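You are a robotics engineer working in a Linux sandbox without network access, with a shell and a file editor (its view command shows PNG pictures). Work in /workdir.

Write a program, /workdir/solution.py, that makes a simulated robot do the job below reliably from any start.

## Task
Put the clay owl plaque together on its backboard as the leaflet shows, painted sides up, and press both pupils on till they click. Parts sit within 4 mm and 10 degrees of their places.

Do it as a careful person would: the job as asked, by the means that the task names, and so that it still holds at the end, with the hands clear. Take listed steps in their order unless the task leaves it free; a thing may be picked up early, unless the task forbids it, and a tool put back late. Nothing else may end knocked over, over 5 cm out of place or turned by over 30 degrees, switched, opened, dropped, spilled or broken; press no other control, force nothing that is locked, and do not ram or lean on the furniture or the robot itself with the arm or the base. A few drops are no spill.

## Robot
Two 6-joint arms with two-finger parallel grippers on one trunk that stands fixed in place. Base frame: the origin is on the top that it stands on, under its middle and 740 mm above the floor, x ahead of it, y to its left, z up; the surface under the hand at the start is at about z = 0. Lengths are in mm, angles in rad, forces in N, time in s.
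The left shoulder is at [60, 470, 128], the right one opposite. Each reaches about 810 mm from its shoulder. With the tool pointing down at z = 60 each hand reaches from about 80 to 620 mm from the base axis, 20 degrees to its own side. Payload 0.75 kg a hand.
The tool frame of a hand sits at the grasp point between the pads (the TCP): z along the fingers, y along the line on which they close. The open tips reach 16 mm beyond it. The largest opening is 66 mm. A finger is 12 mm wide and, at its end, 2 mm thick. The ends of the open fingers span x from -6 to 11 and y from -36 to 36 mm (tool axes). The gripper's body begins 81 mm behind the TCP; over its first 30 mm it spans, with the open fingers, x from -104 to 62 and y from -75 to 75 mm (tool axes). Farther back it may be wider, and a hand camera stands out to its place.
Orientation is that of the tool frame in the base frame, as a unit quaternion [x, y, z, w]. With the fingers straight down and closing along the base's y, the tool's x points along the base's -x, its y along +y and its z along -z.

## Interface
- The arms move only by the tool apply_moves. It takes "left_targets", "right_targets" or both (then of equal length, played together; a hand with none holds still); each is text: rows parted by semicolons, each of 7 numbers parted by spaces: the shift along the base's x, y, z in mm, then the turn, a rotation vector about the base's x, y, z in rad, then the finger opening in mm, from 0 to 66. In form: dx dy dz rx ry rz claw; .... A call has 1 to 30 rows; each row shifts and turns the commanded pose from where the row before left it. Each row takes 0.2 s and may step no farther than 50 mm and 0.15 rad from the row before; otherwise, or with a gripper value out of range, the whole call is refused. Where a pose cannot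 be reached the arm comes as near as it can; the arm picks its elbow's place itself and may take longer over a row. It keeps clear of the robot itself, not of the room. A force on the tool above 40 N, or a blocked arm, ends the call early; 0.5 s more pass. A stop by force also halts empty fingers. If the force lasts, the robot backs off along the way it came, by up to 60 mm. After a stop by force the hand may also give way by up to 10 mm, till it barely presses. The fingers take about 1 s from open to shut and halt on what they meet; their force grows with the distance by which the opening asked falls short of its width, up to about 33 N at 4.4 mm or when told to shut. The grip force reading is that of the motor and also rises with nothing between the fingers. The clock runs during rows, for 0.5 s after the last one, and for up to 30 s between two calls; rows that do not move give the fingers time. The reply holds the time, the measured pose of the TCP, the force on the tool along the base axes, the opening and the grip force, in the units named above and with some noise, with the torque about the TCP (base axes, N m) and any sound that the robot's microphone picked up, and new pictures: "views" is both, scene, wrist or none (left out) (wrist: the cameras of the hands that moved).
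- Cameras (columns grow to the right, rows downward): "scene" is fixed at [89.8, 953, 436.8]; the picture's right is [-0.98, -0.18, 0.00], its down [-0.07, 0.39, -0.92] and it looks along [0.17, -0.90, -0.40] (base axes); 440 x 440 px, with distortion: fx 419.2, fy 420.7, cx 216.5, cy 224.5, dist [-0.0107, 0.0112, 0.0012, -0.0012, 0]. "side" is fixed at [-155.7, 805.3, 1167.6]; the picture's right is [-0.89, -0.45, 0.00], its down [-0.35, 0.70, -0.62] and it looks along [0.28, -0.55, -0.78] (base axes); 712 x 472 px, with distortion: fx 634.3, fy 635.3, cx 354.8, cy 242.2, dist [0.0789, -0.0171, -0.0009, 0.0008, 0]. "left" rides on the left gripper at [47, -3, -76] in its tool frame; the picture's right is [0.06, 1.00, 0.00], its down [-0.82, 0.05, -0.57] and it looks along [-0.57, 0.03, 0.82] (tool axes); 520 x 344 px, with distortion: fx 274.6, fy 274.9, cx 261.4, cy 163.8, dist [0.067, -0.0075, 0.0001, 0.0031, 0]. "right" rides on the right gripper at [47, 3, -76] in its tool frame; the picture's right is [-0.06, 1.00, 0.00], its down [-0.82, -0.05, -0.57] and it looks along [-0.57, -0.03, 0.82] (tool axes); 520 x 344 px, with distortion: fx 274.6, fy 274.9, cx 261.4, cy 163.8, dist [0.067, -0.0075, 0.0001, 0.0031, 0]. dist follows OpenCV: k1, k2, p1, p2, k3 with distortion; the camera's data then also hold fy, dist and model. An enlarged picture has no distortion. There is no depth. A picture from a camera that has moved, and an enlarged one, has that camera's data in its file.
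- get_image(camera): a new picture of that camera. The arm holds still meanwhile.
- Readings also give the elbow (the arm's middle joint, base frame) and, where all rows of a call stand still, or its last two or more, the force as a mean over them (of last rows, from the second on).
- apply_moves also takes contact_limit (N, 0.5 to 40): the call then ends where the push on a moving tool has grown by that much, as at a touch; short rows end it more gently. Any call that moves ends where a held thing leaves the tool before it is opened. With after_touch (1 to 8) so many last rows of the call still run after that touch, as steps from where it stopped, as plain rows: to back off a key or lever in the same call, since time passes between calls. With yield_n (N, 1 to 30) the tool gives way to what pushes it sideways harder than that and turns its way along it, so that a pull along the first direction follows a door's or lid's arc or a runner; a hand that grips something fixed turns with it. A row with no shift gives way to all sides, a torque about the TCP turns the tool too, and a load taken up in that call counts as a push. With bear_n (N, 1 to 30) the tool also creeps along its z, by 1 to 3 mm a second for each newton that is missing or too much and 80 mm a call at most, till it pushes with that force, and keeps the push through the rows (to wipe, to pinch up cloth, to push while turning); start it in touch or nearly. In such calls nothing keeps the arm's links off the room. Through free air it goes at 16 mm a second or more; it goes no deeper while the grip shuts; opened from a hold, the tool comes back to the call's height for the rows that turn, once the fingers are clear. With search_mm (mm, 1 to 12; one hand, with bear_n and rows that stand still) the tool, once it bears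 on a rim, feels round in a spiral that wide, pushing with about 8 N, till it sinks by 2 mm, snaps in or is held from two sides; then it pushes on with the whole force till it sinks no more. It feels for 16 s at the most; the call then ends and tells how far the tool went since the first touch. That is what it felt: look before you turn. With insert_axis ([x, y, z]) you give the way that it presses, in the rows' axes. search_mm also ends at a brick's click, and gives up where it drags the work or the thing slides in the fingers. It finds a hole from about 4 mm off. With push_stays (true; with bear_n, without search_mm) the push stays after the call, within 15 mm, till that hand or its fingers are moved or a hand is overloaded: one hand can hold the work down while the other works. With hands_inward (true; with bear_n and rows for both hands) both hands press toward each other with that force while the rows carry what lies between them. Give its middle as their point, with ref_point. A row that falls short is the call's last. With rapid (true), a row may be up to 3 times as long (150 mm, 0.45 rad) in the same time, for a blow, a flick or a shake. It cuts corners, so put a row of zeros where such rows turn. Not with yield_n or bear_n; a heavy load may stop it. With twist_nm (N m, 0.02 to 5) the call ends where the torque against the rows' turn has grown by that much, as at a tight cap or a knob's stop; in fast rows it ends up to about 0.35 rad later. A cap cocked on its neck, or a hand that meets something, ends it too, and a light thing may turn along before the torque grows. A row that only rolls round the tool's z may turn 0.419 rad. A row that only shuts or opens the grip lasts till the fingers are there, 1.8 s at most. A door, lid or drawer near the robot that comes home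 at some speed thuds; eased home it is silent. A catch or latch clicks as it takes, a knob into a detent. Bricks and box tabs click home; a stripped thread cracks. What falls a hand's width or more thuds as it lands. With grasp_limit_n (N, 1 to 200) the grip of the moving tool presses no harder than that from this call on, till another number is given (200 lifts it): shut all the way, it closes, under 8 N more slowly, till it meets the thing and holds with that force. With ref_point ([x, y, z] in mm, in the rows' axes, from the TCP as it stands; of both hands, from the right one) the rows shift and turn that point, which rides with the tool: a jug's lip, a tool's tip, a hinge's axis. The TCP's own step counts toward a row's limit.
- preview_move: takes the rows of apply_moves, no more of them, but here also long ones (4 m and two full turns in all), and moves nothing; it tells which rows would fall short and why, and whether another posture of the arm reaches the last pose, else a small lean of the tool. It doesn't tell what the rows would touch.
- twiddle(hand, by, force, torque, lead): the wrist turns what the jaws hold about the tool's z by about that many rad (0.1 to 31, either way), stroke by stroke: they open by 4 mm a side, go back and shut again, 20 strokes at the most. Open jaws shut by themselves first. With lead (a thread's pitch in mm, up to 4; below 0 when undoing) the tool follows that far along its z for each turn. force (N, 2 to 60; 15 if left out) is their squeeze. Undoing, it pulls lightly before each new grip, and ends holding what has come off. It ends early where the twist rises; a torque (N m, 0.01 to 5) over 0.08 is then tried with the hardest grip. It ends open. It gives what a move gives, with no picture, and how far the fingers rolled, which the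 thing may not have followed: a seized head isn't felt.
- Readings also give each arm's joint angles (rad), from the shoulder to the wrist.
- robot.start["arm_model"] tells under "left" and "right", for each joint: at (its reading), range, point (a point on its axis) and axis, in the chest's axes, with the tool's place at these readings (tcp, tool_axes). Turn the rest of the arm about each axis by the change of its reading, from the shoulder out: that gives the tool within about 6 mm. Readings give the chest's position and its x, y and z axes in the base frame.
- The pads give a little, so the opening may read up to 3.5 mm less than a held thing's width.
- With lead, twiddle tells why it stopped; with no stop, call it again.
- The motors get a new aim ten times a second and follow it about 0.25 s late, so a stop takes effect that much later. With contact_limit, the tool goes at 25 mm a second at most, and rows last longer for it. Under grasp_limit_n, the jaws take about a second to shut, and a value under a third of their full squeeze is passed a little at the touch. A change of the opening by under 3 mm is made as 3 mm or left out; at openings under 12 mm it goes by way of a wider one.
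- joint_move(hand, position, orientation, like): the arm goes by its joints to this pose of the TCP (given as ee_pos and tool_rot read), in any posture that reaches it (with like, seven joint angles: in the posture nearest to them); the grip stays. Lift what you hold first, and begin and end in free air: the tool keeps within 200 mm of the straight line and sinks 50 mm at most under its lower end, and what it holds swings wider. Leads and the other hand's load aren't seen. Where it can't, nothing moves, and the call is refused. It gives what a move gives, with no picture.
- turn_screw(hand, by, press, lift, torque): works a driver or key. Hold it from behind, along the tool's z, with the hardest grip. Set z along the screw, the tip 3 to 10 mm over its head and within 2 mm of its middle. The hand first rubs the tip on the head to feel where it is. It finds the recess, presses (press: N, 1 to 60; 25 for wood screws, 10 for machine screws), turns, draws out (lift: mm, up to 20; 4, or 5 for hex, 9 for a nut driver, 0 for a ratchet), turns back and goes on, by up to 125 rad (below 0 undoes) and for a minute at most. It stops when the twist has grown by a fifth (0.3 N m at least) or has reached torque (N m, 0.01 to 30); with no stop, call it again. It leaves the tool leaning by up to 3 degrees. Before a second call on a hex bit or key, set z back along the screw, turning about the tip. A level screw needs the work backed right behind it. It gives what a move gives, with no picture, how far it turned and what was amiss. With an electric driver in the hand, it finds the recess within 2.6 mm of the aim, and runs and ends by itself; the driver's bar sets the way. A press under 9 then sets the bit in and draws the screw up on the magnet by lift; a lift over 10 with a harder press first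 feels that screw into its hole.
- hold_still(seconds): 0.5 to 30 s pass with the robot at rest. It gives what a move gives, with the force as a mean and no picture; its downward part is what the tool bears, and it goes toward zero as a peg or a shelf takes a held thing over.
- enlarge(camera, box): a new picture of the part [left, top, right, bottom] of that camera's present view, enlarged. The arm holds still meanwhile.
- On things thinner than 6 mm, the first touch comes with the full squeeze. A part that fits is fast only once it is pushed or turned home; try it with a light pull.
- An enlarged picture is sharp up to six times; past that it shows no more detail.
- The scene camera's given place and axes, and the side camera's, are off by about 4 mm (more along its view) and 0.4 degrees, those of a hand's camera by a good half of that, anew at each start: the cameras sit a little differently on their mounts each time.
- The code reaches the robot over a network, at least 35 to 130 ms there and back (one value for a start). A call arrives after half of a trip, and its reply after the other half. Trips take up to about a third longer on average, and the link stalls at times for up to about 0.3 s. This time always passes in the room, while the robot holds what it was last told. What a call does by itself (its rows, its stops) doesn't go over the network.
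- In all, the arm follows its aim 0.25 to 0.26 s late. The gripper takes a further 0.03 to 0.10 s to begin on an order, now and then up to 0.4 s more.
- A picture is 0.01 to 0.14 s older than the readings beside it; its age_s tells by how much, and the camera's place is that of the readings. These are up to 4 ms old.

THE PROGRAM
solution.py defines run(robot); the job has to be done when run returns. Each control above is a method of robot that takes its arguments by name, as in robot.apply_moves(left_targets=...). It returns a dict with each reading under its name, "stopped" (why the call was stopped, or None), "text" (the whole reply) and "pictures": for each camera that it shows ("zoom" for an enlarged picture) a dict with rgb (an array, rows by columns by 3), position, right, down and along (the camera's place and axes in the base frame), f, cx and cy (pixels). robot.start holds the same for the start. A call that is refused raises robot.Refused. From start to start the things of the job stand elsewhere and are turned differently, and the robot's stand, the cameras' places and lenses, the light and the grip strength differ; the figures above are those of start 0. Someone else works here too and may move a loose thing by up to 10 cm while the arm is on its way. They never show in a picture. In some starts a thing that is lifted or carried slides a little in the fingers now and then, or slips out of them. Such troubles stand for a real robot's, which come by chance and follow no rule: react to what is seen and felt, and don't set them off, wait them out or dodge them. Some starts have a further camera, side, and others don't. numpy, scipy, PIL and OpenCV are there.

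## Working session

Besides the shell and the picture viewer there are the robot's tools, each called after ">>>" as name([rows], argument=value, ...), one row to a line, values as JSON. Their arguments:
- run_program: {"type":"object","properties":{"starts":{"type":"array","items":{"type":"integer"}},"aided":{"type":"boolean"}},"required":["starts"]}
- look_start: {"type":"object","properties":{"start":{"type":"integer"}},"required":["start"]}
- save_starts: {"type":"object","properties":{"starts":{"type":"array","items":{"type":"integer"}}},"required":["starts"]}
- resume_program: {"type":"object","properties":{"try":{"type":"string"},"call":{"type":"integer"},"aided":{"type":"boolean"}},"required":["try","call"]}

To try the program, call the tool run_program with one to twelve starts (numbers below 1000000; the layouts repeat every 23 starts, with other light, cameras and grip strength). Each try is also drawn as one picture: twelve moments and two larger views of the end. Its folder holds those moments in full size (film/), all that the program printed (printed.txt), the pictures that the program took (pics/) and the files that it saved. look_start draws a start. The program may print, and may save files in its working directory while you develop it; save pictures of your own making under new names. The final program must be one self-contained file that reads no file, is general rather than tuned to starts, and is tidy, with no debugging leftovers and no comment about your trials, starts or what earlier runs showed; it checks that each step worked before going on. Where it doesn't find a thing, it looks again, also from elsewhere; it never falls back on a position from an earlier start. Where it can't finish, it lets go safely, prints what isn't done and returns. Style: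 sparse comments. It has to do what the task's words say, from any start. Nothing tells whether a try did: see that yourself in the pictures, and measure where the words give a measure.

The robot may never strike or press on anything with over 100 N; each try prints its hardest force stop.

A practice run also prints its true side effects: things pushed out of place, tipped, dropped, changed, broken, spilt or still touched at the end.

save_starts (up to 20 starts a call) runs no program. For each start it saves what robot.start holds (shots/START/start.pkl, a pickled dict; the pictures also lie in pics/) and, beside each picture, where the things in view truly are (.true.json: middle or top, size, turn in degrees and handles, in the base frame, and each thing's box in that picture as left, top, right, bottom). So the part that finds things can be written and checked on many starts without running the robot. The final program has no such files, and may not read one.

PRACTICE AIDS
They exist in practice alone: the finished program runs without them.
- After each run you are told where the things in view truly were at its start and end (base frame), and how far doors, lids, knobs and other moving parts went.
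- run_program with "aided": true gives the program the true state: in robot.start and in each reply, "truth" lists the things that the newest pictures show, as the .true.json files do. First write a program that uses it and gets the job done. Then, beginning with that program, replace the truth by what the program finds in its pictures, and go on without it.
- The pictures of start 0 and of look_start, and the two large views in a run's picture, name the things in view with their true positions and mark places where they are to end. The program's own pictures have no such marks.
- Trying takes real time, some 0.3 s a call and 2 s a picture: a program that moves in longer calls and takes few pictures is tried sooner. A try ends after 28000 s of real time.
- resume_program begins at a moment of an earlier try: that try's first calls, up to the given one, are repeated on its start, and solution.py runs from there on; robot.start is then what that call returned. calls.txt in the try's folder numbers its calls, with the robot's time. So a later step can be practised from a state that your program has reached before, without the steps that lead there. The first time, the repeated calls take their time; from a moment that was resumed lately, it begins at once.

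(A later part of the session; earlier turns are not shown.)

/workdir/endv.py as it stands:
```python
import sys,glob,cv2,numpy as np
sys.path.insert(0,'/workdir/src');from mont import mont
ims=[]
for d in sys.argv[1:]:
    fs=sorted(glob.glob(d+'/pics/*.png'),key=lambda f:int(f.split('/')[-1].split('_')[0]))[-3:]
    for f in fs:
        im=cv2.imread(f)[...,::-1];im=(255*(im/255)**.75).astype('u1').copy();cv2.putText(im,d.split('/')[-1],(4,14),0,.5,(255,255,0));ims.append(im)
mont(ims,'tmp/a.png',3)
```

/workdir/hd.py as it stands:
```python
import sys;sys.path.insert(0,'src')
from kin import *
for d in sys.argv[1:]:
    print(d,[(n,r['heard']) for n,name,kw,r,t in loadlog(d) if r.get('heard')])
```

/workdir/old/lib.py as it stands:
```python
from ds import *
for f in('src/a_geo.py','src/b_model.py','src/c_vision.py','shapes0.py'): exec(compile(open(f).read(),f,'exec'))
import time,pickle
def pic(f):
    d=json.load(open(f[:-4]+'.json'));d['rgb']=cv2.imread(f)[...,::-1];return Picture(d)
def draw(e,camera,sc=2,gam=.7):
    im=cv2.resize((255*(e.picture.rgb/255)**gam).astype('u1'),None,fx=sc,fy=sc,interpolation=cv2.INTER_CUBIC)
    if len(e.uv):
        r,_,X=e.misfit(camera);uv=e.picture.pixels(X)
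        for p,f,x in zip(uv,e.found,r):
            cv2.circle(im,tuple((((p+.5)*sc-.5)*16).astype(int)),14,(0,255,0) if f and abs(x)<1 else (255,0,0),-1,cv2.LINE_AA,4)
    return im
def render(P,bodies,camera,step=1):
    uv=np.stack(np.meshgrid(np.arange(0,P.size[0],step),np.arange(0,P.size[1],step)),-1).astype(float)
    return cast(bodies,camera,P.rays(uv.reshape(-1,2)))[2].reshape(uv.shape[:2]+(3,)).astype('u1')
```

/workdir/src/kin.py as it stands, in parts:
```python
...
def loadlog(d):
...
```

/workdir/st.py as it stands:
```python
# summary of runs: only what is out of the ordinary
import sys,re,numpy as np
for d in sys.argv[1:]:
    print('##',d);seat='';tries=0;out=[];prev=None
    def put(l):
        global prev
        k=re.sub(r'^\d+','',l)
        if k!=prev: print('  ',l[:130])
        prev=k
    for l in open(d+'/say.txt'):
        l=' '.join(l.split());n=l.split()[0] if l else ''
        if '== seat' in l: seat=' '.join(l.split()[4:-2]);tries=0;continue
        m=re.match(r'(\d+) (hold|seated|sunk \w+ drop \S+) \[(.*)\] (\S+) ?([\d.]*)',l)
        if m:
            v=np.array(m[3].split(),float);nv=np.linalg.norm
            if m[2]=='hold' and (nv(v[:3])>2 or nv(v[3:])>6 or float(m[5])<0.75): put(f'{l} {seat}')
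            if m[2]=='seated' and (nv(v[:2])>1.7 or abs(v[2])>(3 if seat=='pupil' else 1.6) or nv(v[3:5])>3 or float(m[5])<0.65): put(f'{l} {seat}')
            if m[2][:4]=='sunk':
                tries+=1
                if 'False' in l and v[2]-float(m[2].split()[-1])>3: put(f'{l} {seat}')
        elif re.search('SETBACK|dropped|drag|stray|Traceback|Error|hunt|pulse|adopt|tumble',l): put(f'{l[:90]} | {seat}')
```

>>> run_program(starts=[58,60,1000,1019,67,76,77,78])

```text
start 58: the program ran to its end; ended at 1186 s after 674 calls; force stops 0; side effects: none; picture: runs/042_start58/film.png
truly, at the start (base frame, mm): plaque backboard middle [335.0, -60.0, 26.0], turned -90.0 degrees; long breast piece middle [262.0, 149.0, 5.0], turned -102.0 degrees; medium breast piece middle [394.0, 89.0, 5.0], turned -95.0 degrees; short breast piece middle [380.0, -263.0, 5.0], turned -92.0 degrees; long left wing middle [238.0, 404.0, 5.0], turned -85.0 degrees; medium left wing middle [168.0, 293.0, 5.0], turned -73.0 degrees; short left wing middle [498.0, 102.0, 5.0], turned -83.0 degrees; long right wing middle [559.0, -413.0, 5.0], turned -15.0 degrees; medium right wing middle [476.0, -443.0, 5.0], turned -4.0 degrees; short right wing middle [298.0, -230.0, 5.0], turned -80.0 degrees; owl head middle [470.0, 219.0, 5.0], turned 101.0 degrees; owl face middle [477.0, -235.0, 10.0], turned -77.0 degrees; owl beak middle [174.0, -340.0, 7.0], turned 118.0 degrees; eye ring middle [216.0, -467.0, 5.0], turned -79.0 degrees; eye ring middle [121.0, -116.0, 5.0], turned -16.0 degrees; clay branch middle [376.0, 248.0, 10.0], turned -90.0 degrees
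truly, at the end (base frame, mm): plaque backboard middle [335.0, -60.0, 26.0], turned -90.0 degrees; long breast piece middle [315.0, -60.0, 19.0], turned -89.0 degrees; medium breast piece middle [334.0, -59.0, 29.0], turned -92.0 degrees; short breast piece middle [352.0, -61.0, 39.0], turned -90.0 degrees; long left wing middle [325.0, -6.0, 19.0], turned -94.0 degrees; medium left wing middle [340.0, -7.0, 29.0], turned -94.0 degrees; short left wing middle [354.0, -7.0, 39.0], turned -90.0 degrees; long right wing middle [325.0, -114.0, 19.0], turned -86.0 degrees; medium right wing middle [340.0, -112.0, 29.0], turned -90.0 degrees; short right wing middle [353.0, -112.0, 39.0], turned -90.0 degrees; owl head middle [419.0, -60.0, 19.0], turned -90.0 degrees; owl face middle [409.0, -60.0, 34.0], turned -90.0 degrees; owl beak middle [395.0, -60.0, 41.0], turned -90.0 degrees; eye ring middle [413.0, -36.0, 39.0], turned -168.0 degrees; eye ring middle [413.0, -84.0, 39.0], turned -105.0 degrees; clay branch middle [240.0, -60.0, 24.0], turned -90.0 degrees
The owl is put together and both pupils have clicked.

start 60: the program ran to its end; ended at 1221 s after 720 calls; force stops 0; side effects: none; picture: runs/042_start60/film.png
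truly, at the start (base frame, mm): plaque backboard middle [335.0, -10.0, 26.0], turned -90.0 degrees; long breast piece middle [287.0, 140.0, 5.0], turned -83.0 degrees; medium breast piece middle [454.0, 147.0, 5.0], turned 103.0 degrees; short breast piece middle [302.0, -177.0, 5.0], turned -86.0 degrees; long left wing middle [76.0, 237.0, 5.0], turned 4.0 degrees; medium left wing middle [85.0, 4.0, 5.0], turned 5.0 degrees; short left wing middle [484.0, 348.0, 5.0], turned -174.0 degrees; long right wing middle [266.0, -274.0, 5.0], turned -85.0 degrees; medium right wing middle [267.0, -365.0, 5.0], turned -175.0 degrees; short right wing middle [437.0, -339.0, 5.0], turned 107.0 degrees; owl head middle [536.0, 255.0, 5.0], turned -13.0 degrees; owl face middle [507.0, -220.0, 10.0], turned -102.0 degrees; owl beak middle [367.0, -426.0, 7.0], turned 54.0 degrees; eye ring middle [158.0, -349.0, 5.0], turned 40.0 degrees; eye ring middle [60.0, -176.0, 5.0], turned -83.0 degrees; clay branch middle [379.0, 312.0, 10.0], turned -62.0 degrees
truly, at the end (base frame, mm): plaque backboard middle [335.0, -10.0, 26.0], turned -90.0 degrees; long breast piece middle [315.0, -12.0, 19.0], turned -88.0 degrees; medium breast piece middle [335.0, -10.0, 29.0], turned -90.0 degrees; short breast piece middle [353.0, -11.0, 39.0], turned -90.0 degrees; long left wing middle [326.0, 44.0, 19.0], turned -93.0 degrees; medium left wing middle [341.0, 43.0, 29.0], turned -93.0 degrees; short left wing middle [354.0, 43.0, 39.0], turned -91.0 degrees; long right wing middle [326.0, -64.0, 19.0], turned -86.0 degrees; medium right wing middle [340.0, -62.0, 29.0], turned -90.0 degrees; short right wing middle [354.0, -62.0, 39.0], turned -88.0 degrees; owl head middle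 [420.0, -10.0, 19.0], turned -90.0 degrees; owl face middle [411.0, -10.0, 34.0], turned -90.0 degrees; owl beak middle [396.0, -11.0, 41.0], turned -89.0 degrees; eye ring middle [415.0, 14.0, 39.0], turned -141.0 degrees; eye ring middle [414.0, -34.0, 39.0], turned -169.0 degrees; clay branch middle [241.0, -10.0, 24.0], turned -90.0 degrees
The owl is put together and both pupils have clicked.

start 1000: the program ran to its end; ended at 1211 s after 742 calls; force stops 0; side effects: none; picture: runs/042_start1000/film.png
truly, at the start (base frame, mm): plaque backboard middle [307.0, -56.0, 26.0], turned -88.0 degrees; long breast piece middle [278.0, 97.0, 5.0], turned -90.0 degrees; medium breast piece middle [416.0, 98.0, 5.0], turned -86.0 degrees; short breast piece middle [347.0, -237.0, 5.0], turned -87.0 degrees; long left wing middle [116.0, 284.0, 5.0], turned 45.0 degrees; medium left wing middle [138.0, 110.0, 5.0], turned 36.0 degrees; short left wing middle [244.0, 175.0, 5.0], turned -2.0 degrees; long right wing middle [170.0, -232.0, 5.0], turned -120.0 degrees; medium right wing middle [215.0, -447.0, 5.0], turned -178.0 degrees; short right wing middle [198.0, -342.0, 5.0], turned 62.0 degrees; owl head middle [555.0, 296.0, 5.0], turned 173.0 degrees; owl face middle [457.0, -326.0, 10.0], turned -89.0 degrees; owl beak middle [500.0, -239.0, 7.0], turned 2.0 degrees; eye ring middle [402.0, -424.0, 5.0], turned -143.0 degrees; eye ring middle [591.0, -383.0, 5.0], turned 103.0 degrees; clay branch middle [319.0, 251.0, 10.0], turned -176.0 degrees
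truly, at the end (base frame, mm): plaque backboard middle [307.0, -55.0, 26.0], turned -88.0 degrees; long breast piece middle [287.0, -55.0, 19.0], turned -89.0 degrees; medium breast piece middle [306.0, -55.0, 29.0], turned -89.0 degrees; short breast piece middle [325.0, -55.0, 39.0], turned -89.0 degrees; long left wing middle [295.0, -2.0, 19.0], turned -92.0 degrees; medium left wing middle [310.0, -2.0, 29.0], turned -92.0 degrees; short left wing middle [324.0, -3.0, 39.0], turned -89.0 degrees; long right wing middle [299.0, -110.0, 19.0], turned -85.0 degrees; medium right wing middle [313.0, -108.0, 29.0], turned -85.0 degrees; short right wing middle [327.0, -107.0, 39.0], turned -88.0 degrees; owl head middle [392.0, -53.0, 19.0], turned -88.0 degrees; owl face middle [382.0, -54.0, 34.0], turned -88.0 degrees; owl beak middle [367.0, -55.0, 41.0], turned -88.0 degrees; eye ring middle [387.0, -77.0, 39.0], turned 124.0 degrees; eye ring middle [385.0, -30.0, 39.0], turned 119.0 degrees; clay branch middle [213.0, -58.0, 24.0], turned -88.0 degrees
The owl is put together and both pupils have clicked.

start 1019: the program ran to its end; ended at 1246 s after 743 calls; force stops 0; side effects: none; picture: runs/042_start1019/film.png
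truly, at the start (base frame, mm): plaque backboard middle [285.0, -60.0, 26.0], turned -90.0 degrees; long breast piece middle [206.0, 106.0, 5.0], turned -85.0 degrees; medium breast piece middle [363.0, 106.0, 5.0], turned -93.0 degrees; short breast piece middle [327.0, -284.0, 5.0], turned -166.0 degrees; long left wing middle [115.0, 213.0, 5.0], turned -20.0 degrees; medium left wing middle [316.0, 403.0, 5.0], turned -146.0 degrees; short left wing middle [244.0, 203.0, 5.0], turned 14.0 degrees; long right wing middle [461.0, 54.0, 5.0], turned 176.0 degrees; medium right wing middle [234.0, -268.0, 5.0], turned 40.0 degrees; short right wing middle [414.0, -263.0, 5.0], turned -87.0 degrees; owl head middle [498.0, 273.0, 5.0], turned 132.0 degrees; owl face middle [239.0, -556.0, 10.0], turned 56.0 degrees; owl beak middle [97.0, -23.0, 7.0], turned 2.0 degrees; eye ring middle [281.0, -384.0, 5.0], turned 116.0 degrees; eye ring middle [205.0, -432.0, 5.0], turned 56.0 degrees; clay branch middle [344.0, 247.0, 10.0], turned -87.0 degrees
truly, at the end (base frame, mm): plaque backboard middle [285.0, -59.0, 26.0], turned -90.0 degrees; long breast piece middle [265.0, -60.0, 19.0], turned -89.0 degrees; medium breast piece middle [284.0, -60.0, 29.0], turned -90.0 degrees; short breast piece middle [304.0, -60.0, 39.0], turned -91.0 degrees; long left wing middle [276.0, -5.0, 19.0], turned -94.0 degrees; medium left wing middle [290.0, -7.0, 29.0], turned -93.0 degrees; short left wing middle [304.0, -8.0, 39.0], turned -90.0 degrees; long right wing middle [275.0, -113.0, 19.0], turned -86.0 degrees; medium right wing middle [291.0, -112.0, 29.0], turned -86.0 degrees; short right wing middle [304.0, -112.0, 39.0], turned -90.0 degrees; owl head middle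 [370.0, -60.0, 19.0], turned -90.0 degrees; owl face middle [361.0, -59.0, 34.0], turned -90.0 degrees; owl beak middle [346.0, -59.0, 41.0], turned -90.0 degrees; eye ring middle [364.0, -84.0, 39.0], turned 30.0 degrees; eye ring middle [364.0, -36.0, 39.0], turned -35.0 degrees; clay branch middle [191.0, -60.0, 24.0], turned -90.0 degrees
The owl is put together and both pupils have clicked.

start 67: the program ran to its end; ended at 1202 s after 682 calls; force stops 0; side effects: none; picture: runs/042_start67/film.png
truly, at the start (base frame, mm): plaque backboard middle [333.0, 50.0, 26.0], turned -88.0 degrees; long breast piece middle [255.0, 202.0, 5.0], turned -87.0 degrees; medium breast piece middle [446.0, 198.0, 5.0], turned -87.0 degrees; short breast piece middle [258.0, -397.0, 5.0], turned 127.0 degrees; long left wing middle [265.0, 485.0, 5.0], turned 107.0 degrees; medium left wing middle [203.0, 396.0, 5.0], turned 57.0 degrees; short left wing middle [285.0, 294.0, 5.0], turned 3.0 degrees; long right wing middle [285.0, -167.0, 5.0], turned -81.0 degrees; medium right wing middle [401.0, -134.0, 5.0], turned -45.0 degrees; short right wing middle [607.0, -284.0, 5.0], turned -142.0 degrees; owl head middle [553.0, 341.0, 5.0], turned 24.0 degrees; owl face middle [406.0, -303.0, 10.0], turned -5.0 degrees; owl beak middle [326.0, -110.0, 7.0], turned -97.0 degrees; eye ring middle [184.0, -200.0, 5.0], turned 71.0 degrees; eye ring middle [249.0, -286.0, 5.0], turned -4.0 degrees; clay branch middle [372.0, 349.0, 10.0], turned -94.0 degrees
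truly, at the end (base frame, mm): plaque backboard middle [333.0, 50.0, 26.0], turned -88.0 degrees; long breast piece middle [314.0, 48.0, 19.0], turned -86.0 degrees; medium breast piece middle [333.0, 49.0, 29.0], turned -87.0 degrees; short breast piece middle [351.0, 50.0, 39.0], turned -88.0 degrees; long left wing middle [322.0, 104.0, 19.0], turned -91.0 degrees; medium left wing middle [336.0, 103.0, 29.0], turned -91.0 degrees; short left wing middle [350.0, 103.0, 39.0], turned -88.0 degrees; long right wing middle [325.0, -3.0, 19.0], turned -87.0 degrees; medium right wing middle [340.0, -2.0, 29.0], turned -87.0 degrees; short right wing middle [355.0, -1.0, 39.0], turned -88.0 degrees; owl head middle [418.0, 53.0, 19.0], turned -88.0 degrees; owl face middle [408.0, 53.0, 34.0], turned -88.0 degrees; owl beak middle [393.0, 52.0, 41.0], turned -88.0 degrees; eye ring middle [413.0, 30.0, 39.0], turned -30.0 degrees; eye ring middle [411.0, 77.0, 39.0], turned -115.0 degrees; clay branch middle [239.0, 46.0, 24.0], turned -88.0 degrees
The owl is put together and both pupils have clicked.

start 76: the program ran to its end; ended at 1255 s after 716 calls; force stops 0; side effects: none; picture: runs/042_start76/film.png
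truly, at the start (base frame, mm): plaque backboard middle [285.0, -60.0, 26.0], turned -90.0 degrees; long breast piece middle [206.0, 106.0, 5.0], turned -85.0 degrees; medium breast piece middle [363.0, 106.0, 5.0], turned -93.0 degrees; short breast piece middle [327.0, -284.0, 5.0], turned -166.0 degrees; long left wing middle [115.0, 213.0, 5.0], turned -20.0 degrees; medium left wing middle [316.0, 403.0, 5.0], turned -146.0 degrees; short left wing middle [244.0, 203.0, 5.0], turned 14.0 degrees; long right wing middle [461.0, 54.0, 5.0], turned 176.0 degrees; medium right wing middle [234.0, -268.0, 5.0], turned 40.0 degrees; short right wing middle [414.0, -263.0, 5.0], turned -87.0 degrees; owl head middle [498.0, 273.0, 5.0], turned 132.0 degrees; owl face middle [239.0, -556.0, 10.0], turned 56.0 degrees; owl beak middle [97.0, -23.0, 7.0], turned 2.0 degrees; eye ring middle [281.0, -384.0, 5.0], turned 116.0 degrees; eye ring middle [205.0, -432.0, 5.0], turned 56.0 degrees; clay branch middle [344.0, 247.0, 10.0], turned -87.0 degrees
truly, at the end (base frame, mm): plaque backboard middle [285.0, -58.0, 26.0], turned -90.0 degrees; long breast piece middle [265.0, -60.0, 19.0], turned -88.0 degrees; medium breast piece middle [285.0, -59.0, 29.0], turned -90.0 degrees; short breast piece middle [304.0, -58.0, 39.0], turned -92.0 degrees; long left wing middle [275.0, -4.0, 19.0], turned -93.0 degrees; medium left wing middle [290.0, -5.0, 29.0], turned -93.0 degrees; short left wing middle [305.0, -6.0, 39.0], turned -90.0 degrees; long right wing middle [276.0, -112.0, 19.0], turned -86.0 degrees; medium right wing middle [291.0, -111.0, 29.0], turned -86.0 degrees; short right wing middle [304.0, -111.0, 39.0], turned -90.0 degrees; owl head middle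 [370.0, -58.0, 19.0], turned -90.0 degrees; owl face middle [360.0, -57.0, 34.0], turned -90.0 degrees; owl beak middle [346.0, -57.0, 41.0], turned -90.0 degrees; eye ring middle [364.0, -81.0, 39.0], turned 0.0 degrees; eye ring middle [365.0, -33.0, 39.0], turned -45.0 degrees; clay branch middle [191.0, -58.0, 24.0], turned -90.0 degrees
The owl is put together and both pupils have clicked.

start 77: the program ran to its end; ended at 1098 s after 673 calls; force stops 0; side effects: none; picture: runs/042_start77/film.png
truly, at the start (base frame, mm): plaque backboard middle [335.0, -60.0, 26.0], turned -90.0 degrees; long breast piece middle [255.0, 104.0, 5.0], turned -87.0 degrees; medium breast piece middle [393.0, 125.0, 5.0], turned -104.0 degrees; short breast piece middle [392.0, -236.0, 5.0], turned -88.0 degrees; long left wing middle [185.0, 325.0, 5.0], turned -3.0 degrees; medium left wing middle [71.0, 173.0, 5.0], turned 170.0 degrees; short left wing middle [264.0, 173.0, 5.0], turned -84.0 degrees; long right wing middle [512.0, -475.0, 5.0], turned 32.0 degrees; medium right wing middle [134.0, -118.0, 5.0], turned -112.0 degrees; short right wing middle [401.0, -380.0, 5.0], turned 118.0 degrees; owl head middle [573.0, 225.0, 5.0], turned 10.0 degrees; owl face middle [539.0, -345.0, 10.0], turned 117.0 degrees; owl beak middle [347.0, -301.0, 7.0], turned -88.0 degrees; eye ring middle [385.0, -513.0, 5.0], turned -177.0 degrees; eye ring middle [68.0, -183.0, 5.0], turned 88.0 degrees; clay branch middle [382.0, 293.0, 10.0], turned 21.0 degrees
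truly, at the end (base frame, mm): plaque backboard middle [335.0, -60.0, 26.0], turned -90.0 degrees; long breast piece middle [315.0, -61.0, 19.0], turned -89.0 degrees; medium breast piece middle [334.0, -60.0, 29.0], turned -91.0 degrees; short breast piece middle [353.0, -61.0, 39.0], turned -90.0 degrees; long left wing middle [325.0, -6.0, 19.0], turned -94.0 degrees; medium left wing middle [340.0, -7.0, 29.0], turned -94.0 degrees; short left wing middle [354.0, -8.0, 39.0], turned -90.0 degrees; long right wing middle [325.0, -113.0, 19.0], turned -90.0 degrees; medium right wing middle [340.0, -113.0, 29.0], turned -87.0 degrees; short right wing middle [354.0, -113.0, 39.0], turned -90.0 degrees; owl head middle [420.0, -60.0, 19.0], turned -90.0 degrees; owl face middle [410.0, -61.0, 34.0], turned -89.0 degrees; owl beak middle [395.0, -62.0, 41.0], turned -89.0 degrees; eye ring middle [413.0, -37.0, 39.0], turned -130.0 degrees; eye ring middle [414.0, -85.0, 39.0], turned -1.0 degrees; clay branch middle [241.0, -60.0, 24.0], turned -90.0 degrees
The owl is put together and both pupils have clicked.

start 78: the program ran to its end; ended at 1225 s after 728 calls; force stops 0; side effects: none; picture: runs/042_start78/film.png
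truly, at the start (base frame, mm): plaque backboard middle [336.0, 45.0, 26.0], turned -88.0 degrees; long breast piece middle [279.0, 205.0, 5.0], turned -88.0 degrees; medium breast piece middle [412.0, 199.0, 5.0], turned -89.0 degrees; short breast piece middle [321.0, -325.0, 5.0], turned -16.0 degrees; long left wing middle [305.0, 429.0, 5.0], turned -165.0 degrees; medium left wing middle [299.0, 301.0, 5.0], turned 54.0 degrees; short left wing middle [115.0, 279.0, 5.0], turned 50.0 degrees; long right wing middle [241.0, -285.0, 5.0], turned -179.0 degrees; medium right wing middle [254.0, -95.0, 5.0], turned -94.0 degrees; short right wing middle [546.0, -301.0, 5.0], turned -42.0 degrees; owl head middle [568.0, 353.0, 5.0], turned 54.0 degrees; owl face middle [373.0, -135.0, 10.0], turned 0.0 degrees; owl beak middle [146.0, -60.0, 7.0], turned 42.0 degrees; eye ring middle [517.0, -423.0, 5.0], turned -95.0 degrees; eye ring middle [114.0, -135.0, 5.0], turned -114.0 degrees; clay branch middle [414.0, 345.0, 10.0], turned -83.0 degrees
truly, at the end (base frame, mm): plaque backboard middle [336.0, 45.0, 26.0], turned -88.0 degrees; long breast piece middle [316.0, 46.0, 19.0], turned -91.0 degrees; medium breast piece middle [335.0, 45.0, 29.0], turned -88.0 degrees; short breast piece middle [354.0, 45.0, 39.0], turned -88.0 degrees; long left wing middle [325.0, 99.0, 19.0], turned -91.0 degrees; medium left wing middle [340.0, 98.0, 29.0], turned -89.0 degrees; short left wing middle [353.0, 98.0, 39.0], turned -89.0 degrees; long right wing middle [327.0, -9.0, 19.0], turned -85.0 degrees; medium right wing middle [342.0, -7.0, 29.0], turned -88.0 degrees; short right wing middle [356.0, -6.0, 39.0], turned -88.0 degrees; owl head middle [421.0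, 48.0, 19.0], turned -88.0 degrees; owl face middle [411.0, 47.0, 34.0], turned -89.0 degrees; owl beak middle [396.0, 47.0, 41.0], turned -88.0 degrees; eye ring middle [414.0, 71.0, 39.0], turned -27.0 degrees; eye ring middle [415.0, 24.0, 39.0], turned -123.0 degrees; clay branch middle [242.0, 43.0, 24.0], turned -88.0 degrees
The owl is put together and both pupils have clicked.
```

```bash
cd /workdir && cp -r src old/src_042 && python3 st.py runs/042_* ; python3 hd.py runs/042_* | cut -c1-250; python3 endv.py runs/042_*
```

```text
## runs/042_start1000
   176 hold [-1.2 0. 2.6 -0.1 -5.1 -0. ] 185 0.98 head
   239 drag medium right wing 3.8573251637235773 [ 48.47836332 -25.97784228 0. ] 0.2486672814 | medium right wing
   334 hold [-0.6 0.1 2.8 -0.3 0.6 0.1] 107 0.97 foot
   571 SETBACK it has moved | eye ring
   598 sunk False drop 1.2 [-0. 2.1 15.6 0.9 -0.8 0.3] 14.11 eye ring
   627 SETBACK the fingers have landed on something | pupil
   698 sunk False drop 0.0 [ 0.6 0.9 5.7 0.1 -0. -0. ] 15.27 pupil
## runs/042_start1019
   650 sunk False drop 0.0 [ 0.3 -0. 4.2 0. 0.1 0.2] 13.21 pupil
## runs/042_start58
   303 SETBACK it lies otherwise than planned for | foot
## runs/042_start60
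   45 SETBACK it has moved | long left wing
   215 drag medium left wing 3.8573251637235773 [ 47.59375904 -27.56508844 0. ] 0.99466912583 | medium left wing
## runs/042_start67
   44 SETBACK it isn't where it was | long left wing
## runs/042_start76
   600 sunk False drop 0.0 [-0.2 0.9 15. 0.1 0.1 -0.1] 16.0 eye ring
## runs/042_start77
   334 SETBACK it lies otherwise than planned for | foot
## runs/042_start78
   343 hold [-2.9 0. 1.8 -0.2 6.7 -0.3] 95 1.0 foot
   358 SETBACK it lies otherwise than planned for | foot
   532 hold [-0. 0.4 0.2 -0. 0.9 -8.7] 72 1.0 beak
   546 seated [-0.3 0.3 0. 0.1 -0.7 0.9] 79 0.61 beak
   625 hold [-1.1 0.1 2.6 0.1 -0.8 -0. ] 32 1.0 pupil
   696 SETBACK out of reach | pupil
   699 hunt pupil [414. 73.] | pupil
   703 stray? [414. 73.] 44 3 [-0. -0.1 1. ] 39 1.0 [0. 1.68] [(np.float64(5.1), 0.0), (np.fl | pupil
   703 seated [ 0.2 0.6 0.4 3.2 -1.3 -0. ] 39 1.0 pupil
runs/042_start1000 [(660, 'snap'), (733, 'snap')]
runs/042_start1019 [(686, 'snap'), (735, 'snap')]
runs/042_start58 [(620, 'snap'), (665, 'snap')]
runs/042_start60 [(662, 'snap'), (711, 'snap')]
runs/042_start67 [(624, 'snap'), (672, 'snap')]
runs/042_start76 [(655, 'snap'), (708, 'snap')]
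runs/042_start77 [(612, 'snap'), (664, 'snap')]
runs/042_start78 [(658, 'snap'), (718, 'snap')]
```

View /workdir/tmp/a.png

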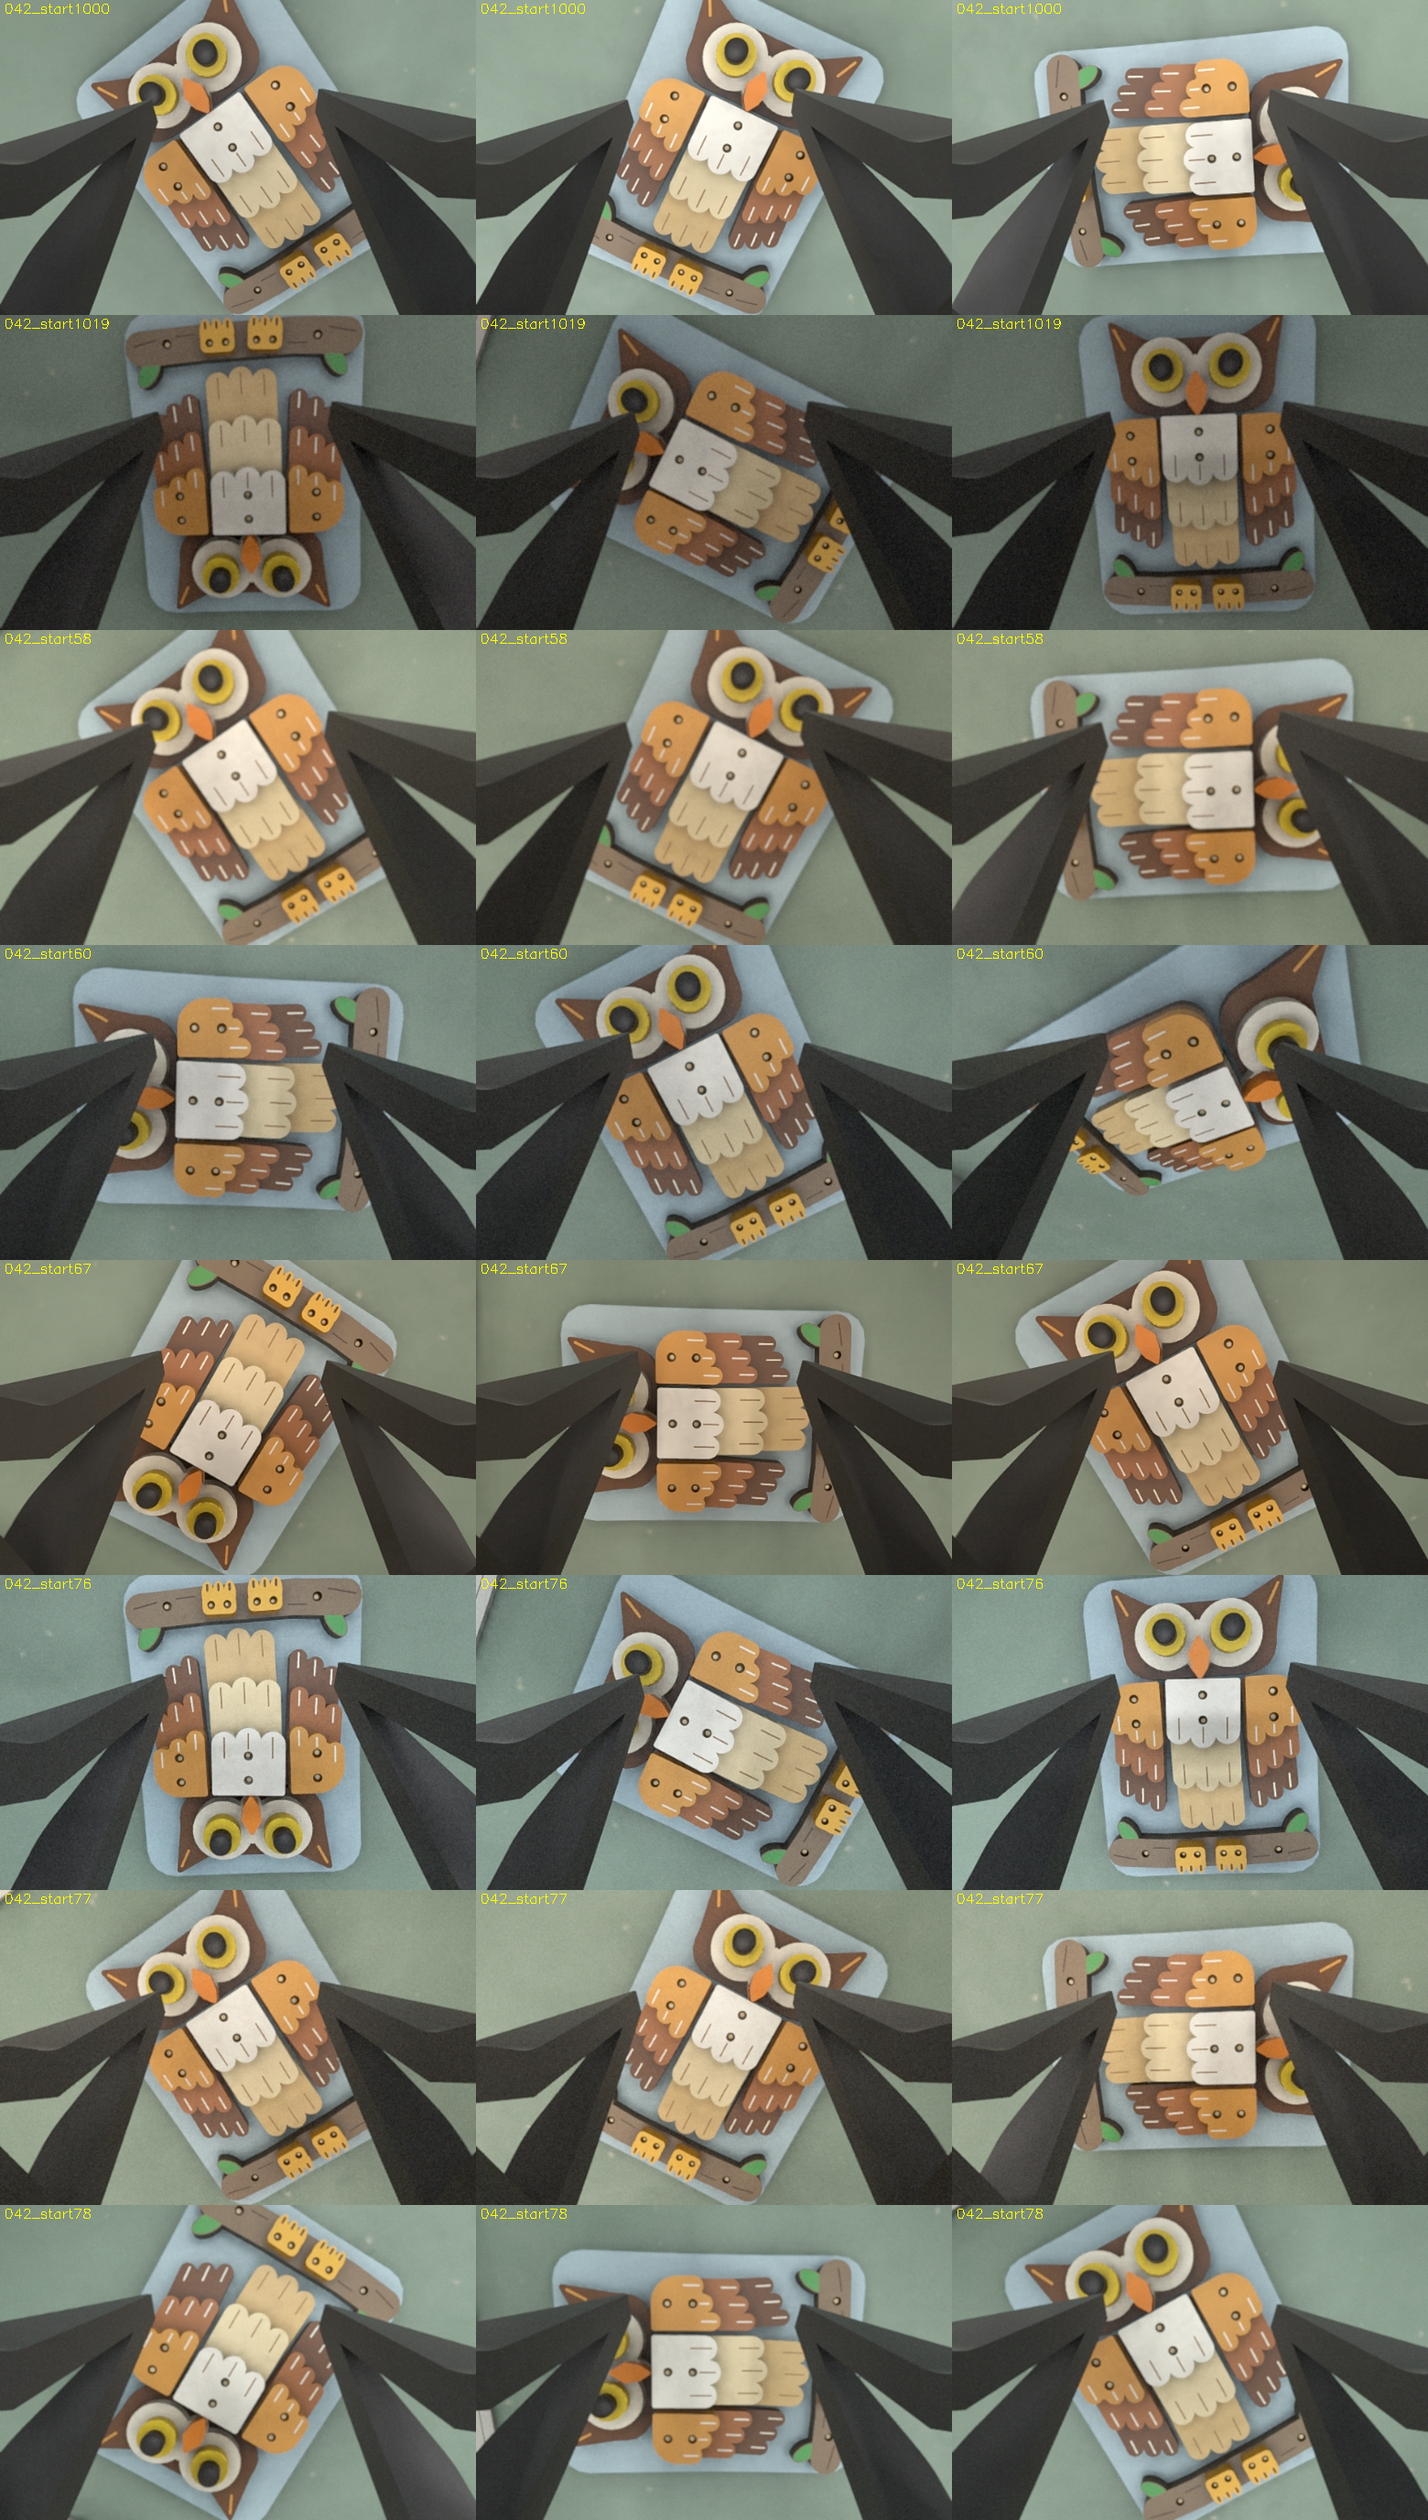

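```bash
cd /workdir && grep -E "^(6[6-9][0-9]|70[0-9]) " runs/042_start78/say.txt | cut -c1-150; python3 - <<'E'
from lib import *
L=loadlog('runs/042_start78')
for n in range(693,698):
    _,name,kw,r,t=L[n];side='left' if 'left_targets' in kw or kw.get('hand')=='left' else 'right'
    print(n,name,side,r[side+'_ee_pos'],r[side+'_joint angles'],r['stopped'],[l for l in r['text'].split('\n') if 'reach' in l])
E
grep -h "out of reach" runs/03[2-7]*/say.txt runs/040*/say.txt | wc -l;  grep -c "out of reach" runs/03[2-7]*/say.txt runs/040*/say.txt | grep -v ":0"
```

```text
662   look r []
664   look r []
667   approach 3 0.5 1.0
671   gripped 15.6 of 17 miss [ 0.  -0.7  1. ]
673   look r []
673   hold [-0.2 -0.1  0.4  0.   0.4  0.3] 36 1.0
675   look r [('beak', 75, 0.6)]
675   hold [ 0.  -0.   0.1  0.1  0.   0.1] 36 1.0
677   look r [('beak', 45, 0.71)]
677   hold [-0.1  0.   0.1 -0.3 -0.3  0.4] 36 0.94
682   approach 5 0.8 1.1
694   sunk True drop 0.0 [ 1.   1.4  0.9  2.  -1.3 -0.1] 15.12
695   look r [('face', 65, 0.78), ('beak', 96, 0.54), ('eye ring', 61, 0.7)]
695   hold [ 0.1  0.  -0.2 -0.   0.2  0.1] 39 1.0
696   SETBACK out of reach 
699   hunt pupil [414.  73.]
703   look l []
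703   stray? [414.  73.] 44 3 [-0.  -0.1  1. ] 39 1.0 [0.   1.68] [(np.float64(5.1), 0.0), (np.float64(3.8), -0.0)]
703   seated [ 0.2  0.6  0.4  3.2 -1.3 -0. ] 39 1.0
705   look l [('eye ring', 73, 0.78)]
708   look l [('face', 158, 0.8), ('eye ring', 80, 0.69)]
693 apply_moves right [409.5, 75.7, 62.8] [1.002, 0.764, 0.0, 1.045, -0.002, 0.775, -0.072] None []
694 apply_moves right [409.1, 75.5, 62.7] [1.002, 0.763, 0.0, 1.051, -0.002, 0.768, -0.072] None []
695 apply_moves right [409.1, 75.4, 62.7] [1.002, 0.763, 0.0, 1.052, 0.0, 0.768, -0.072] None []
696 apply_moves right [409.4, 75.4, 63.1] [1.002, 0.761, 0.0, 1.051, -0.003, 0.766, -0.072] None ["right hand out of reach, approached as far as the arm can: row 1 (row 1: the arm can't take that pose from this posture; short by 0.0 mm and 0.052 rad)"]
697 apply_moves right [409.4, 75.4, 63.1] [1.002, 0.761, 0.0, 1.051, -0.003, 0.766, -0.072] None []
27
runs/040_start58/say.txt:13
runs/040_start60/say.txt:13
runs/040_start62/say.txt:1
```

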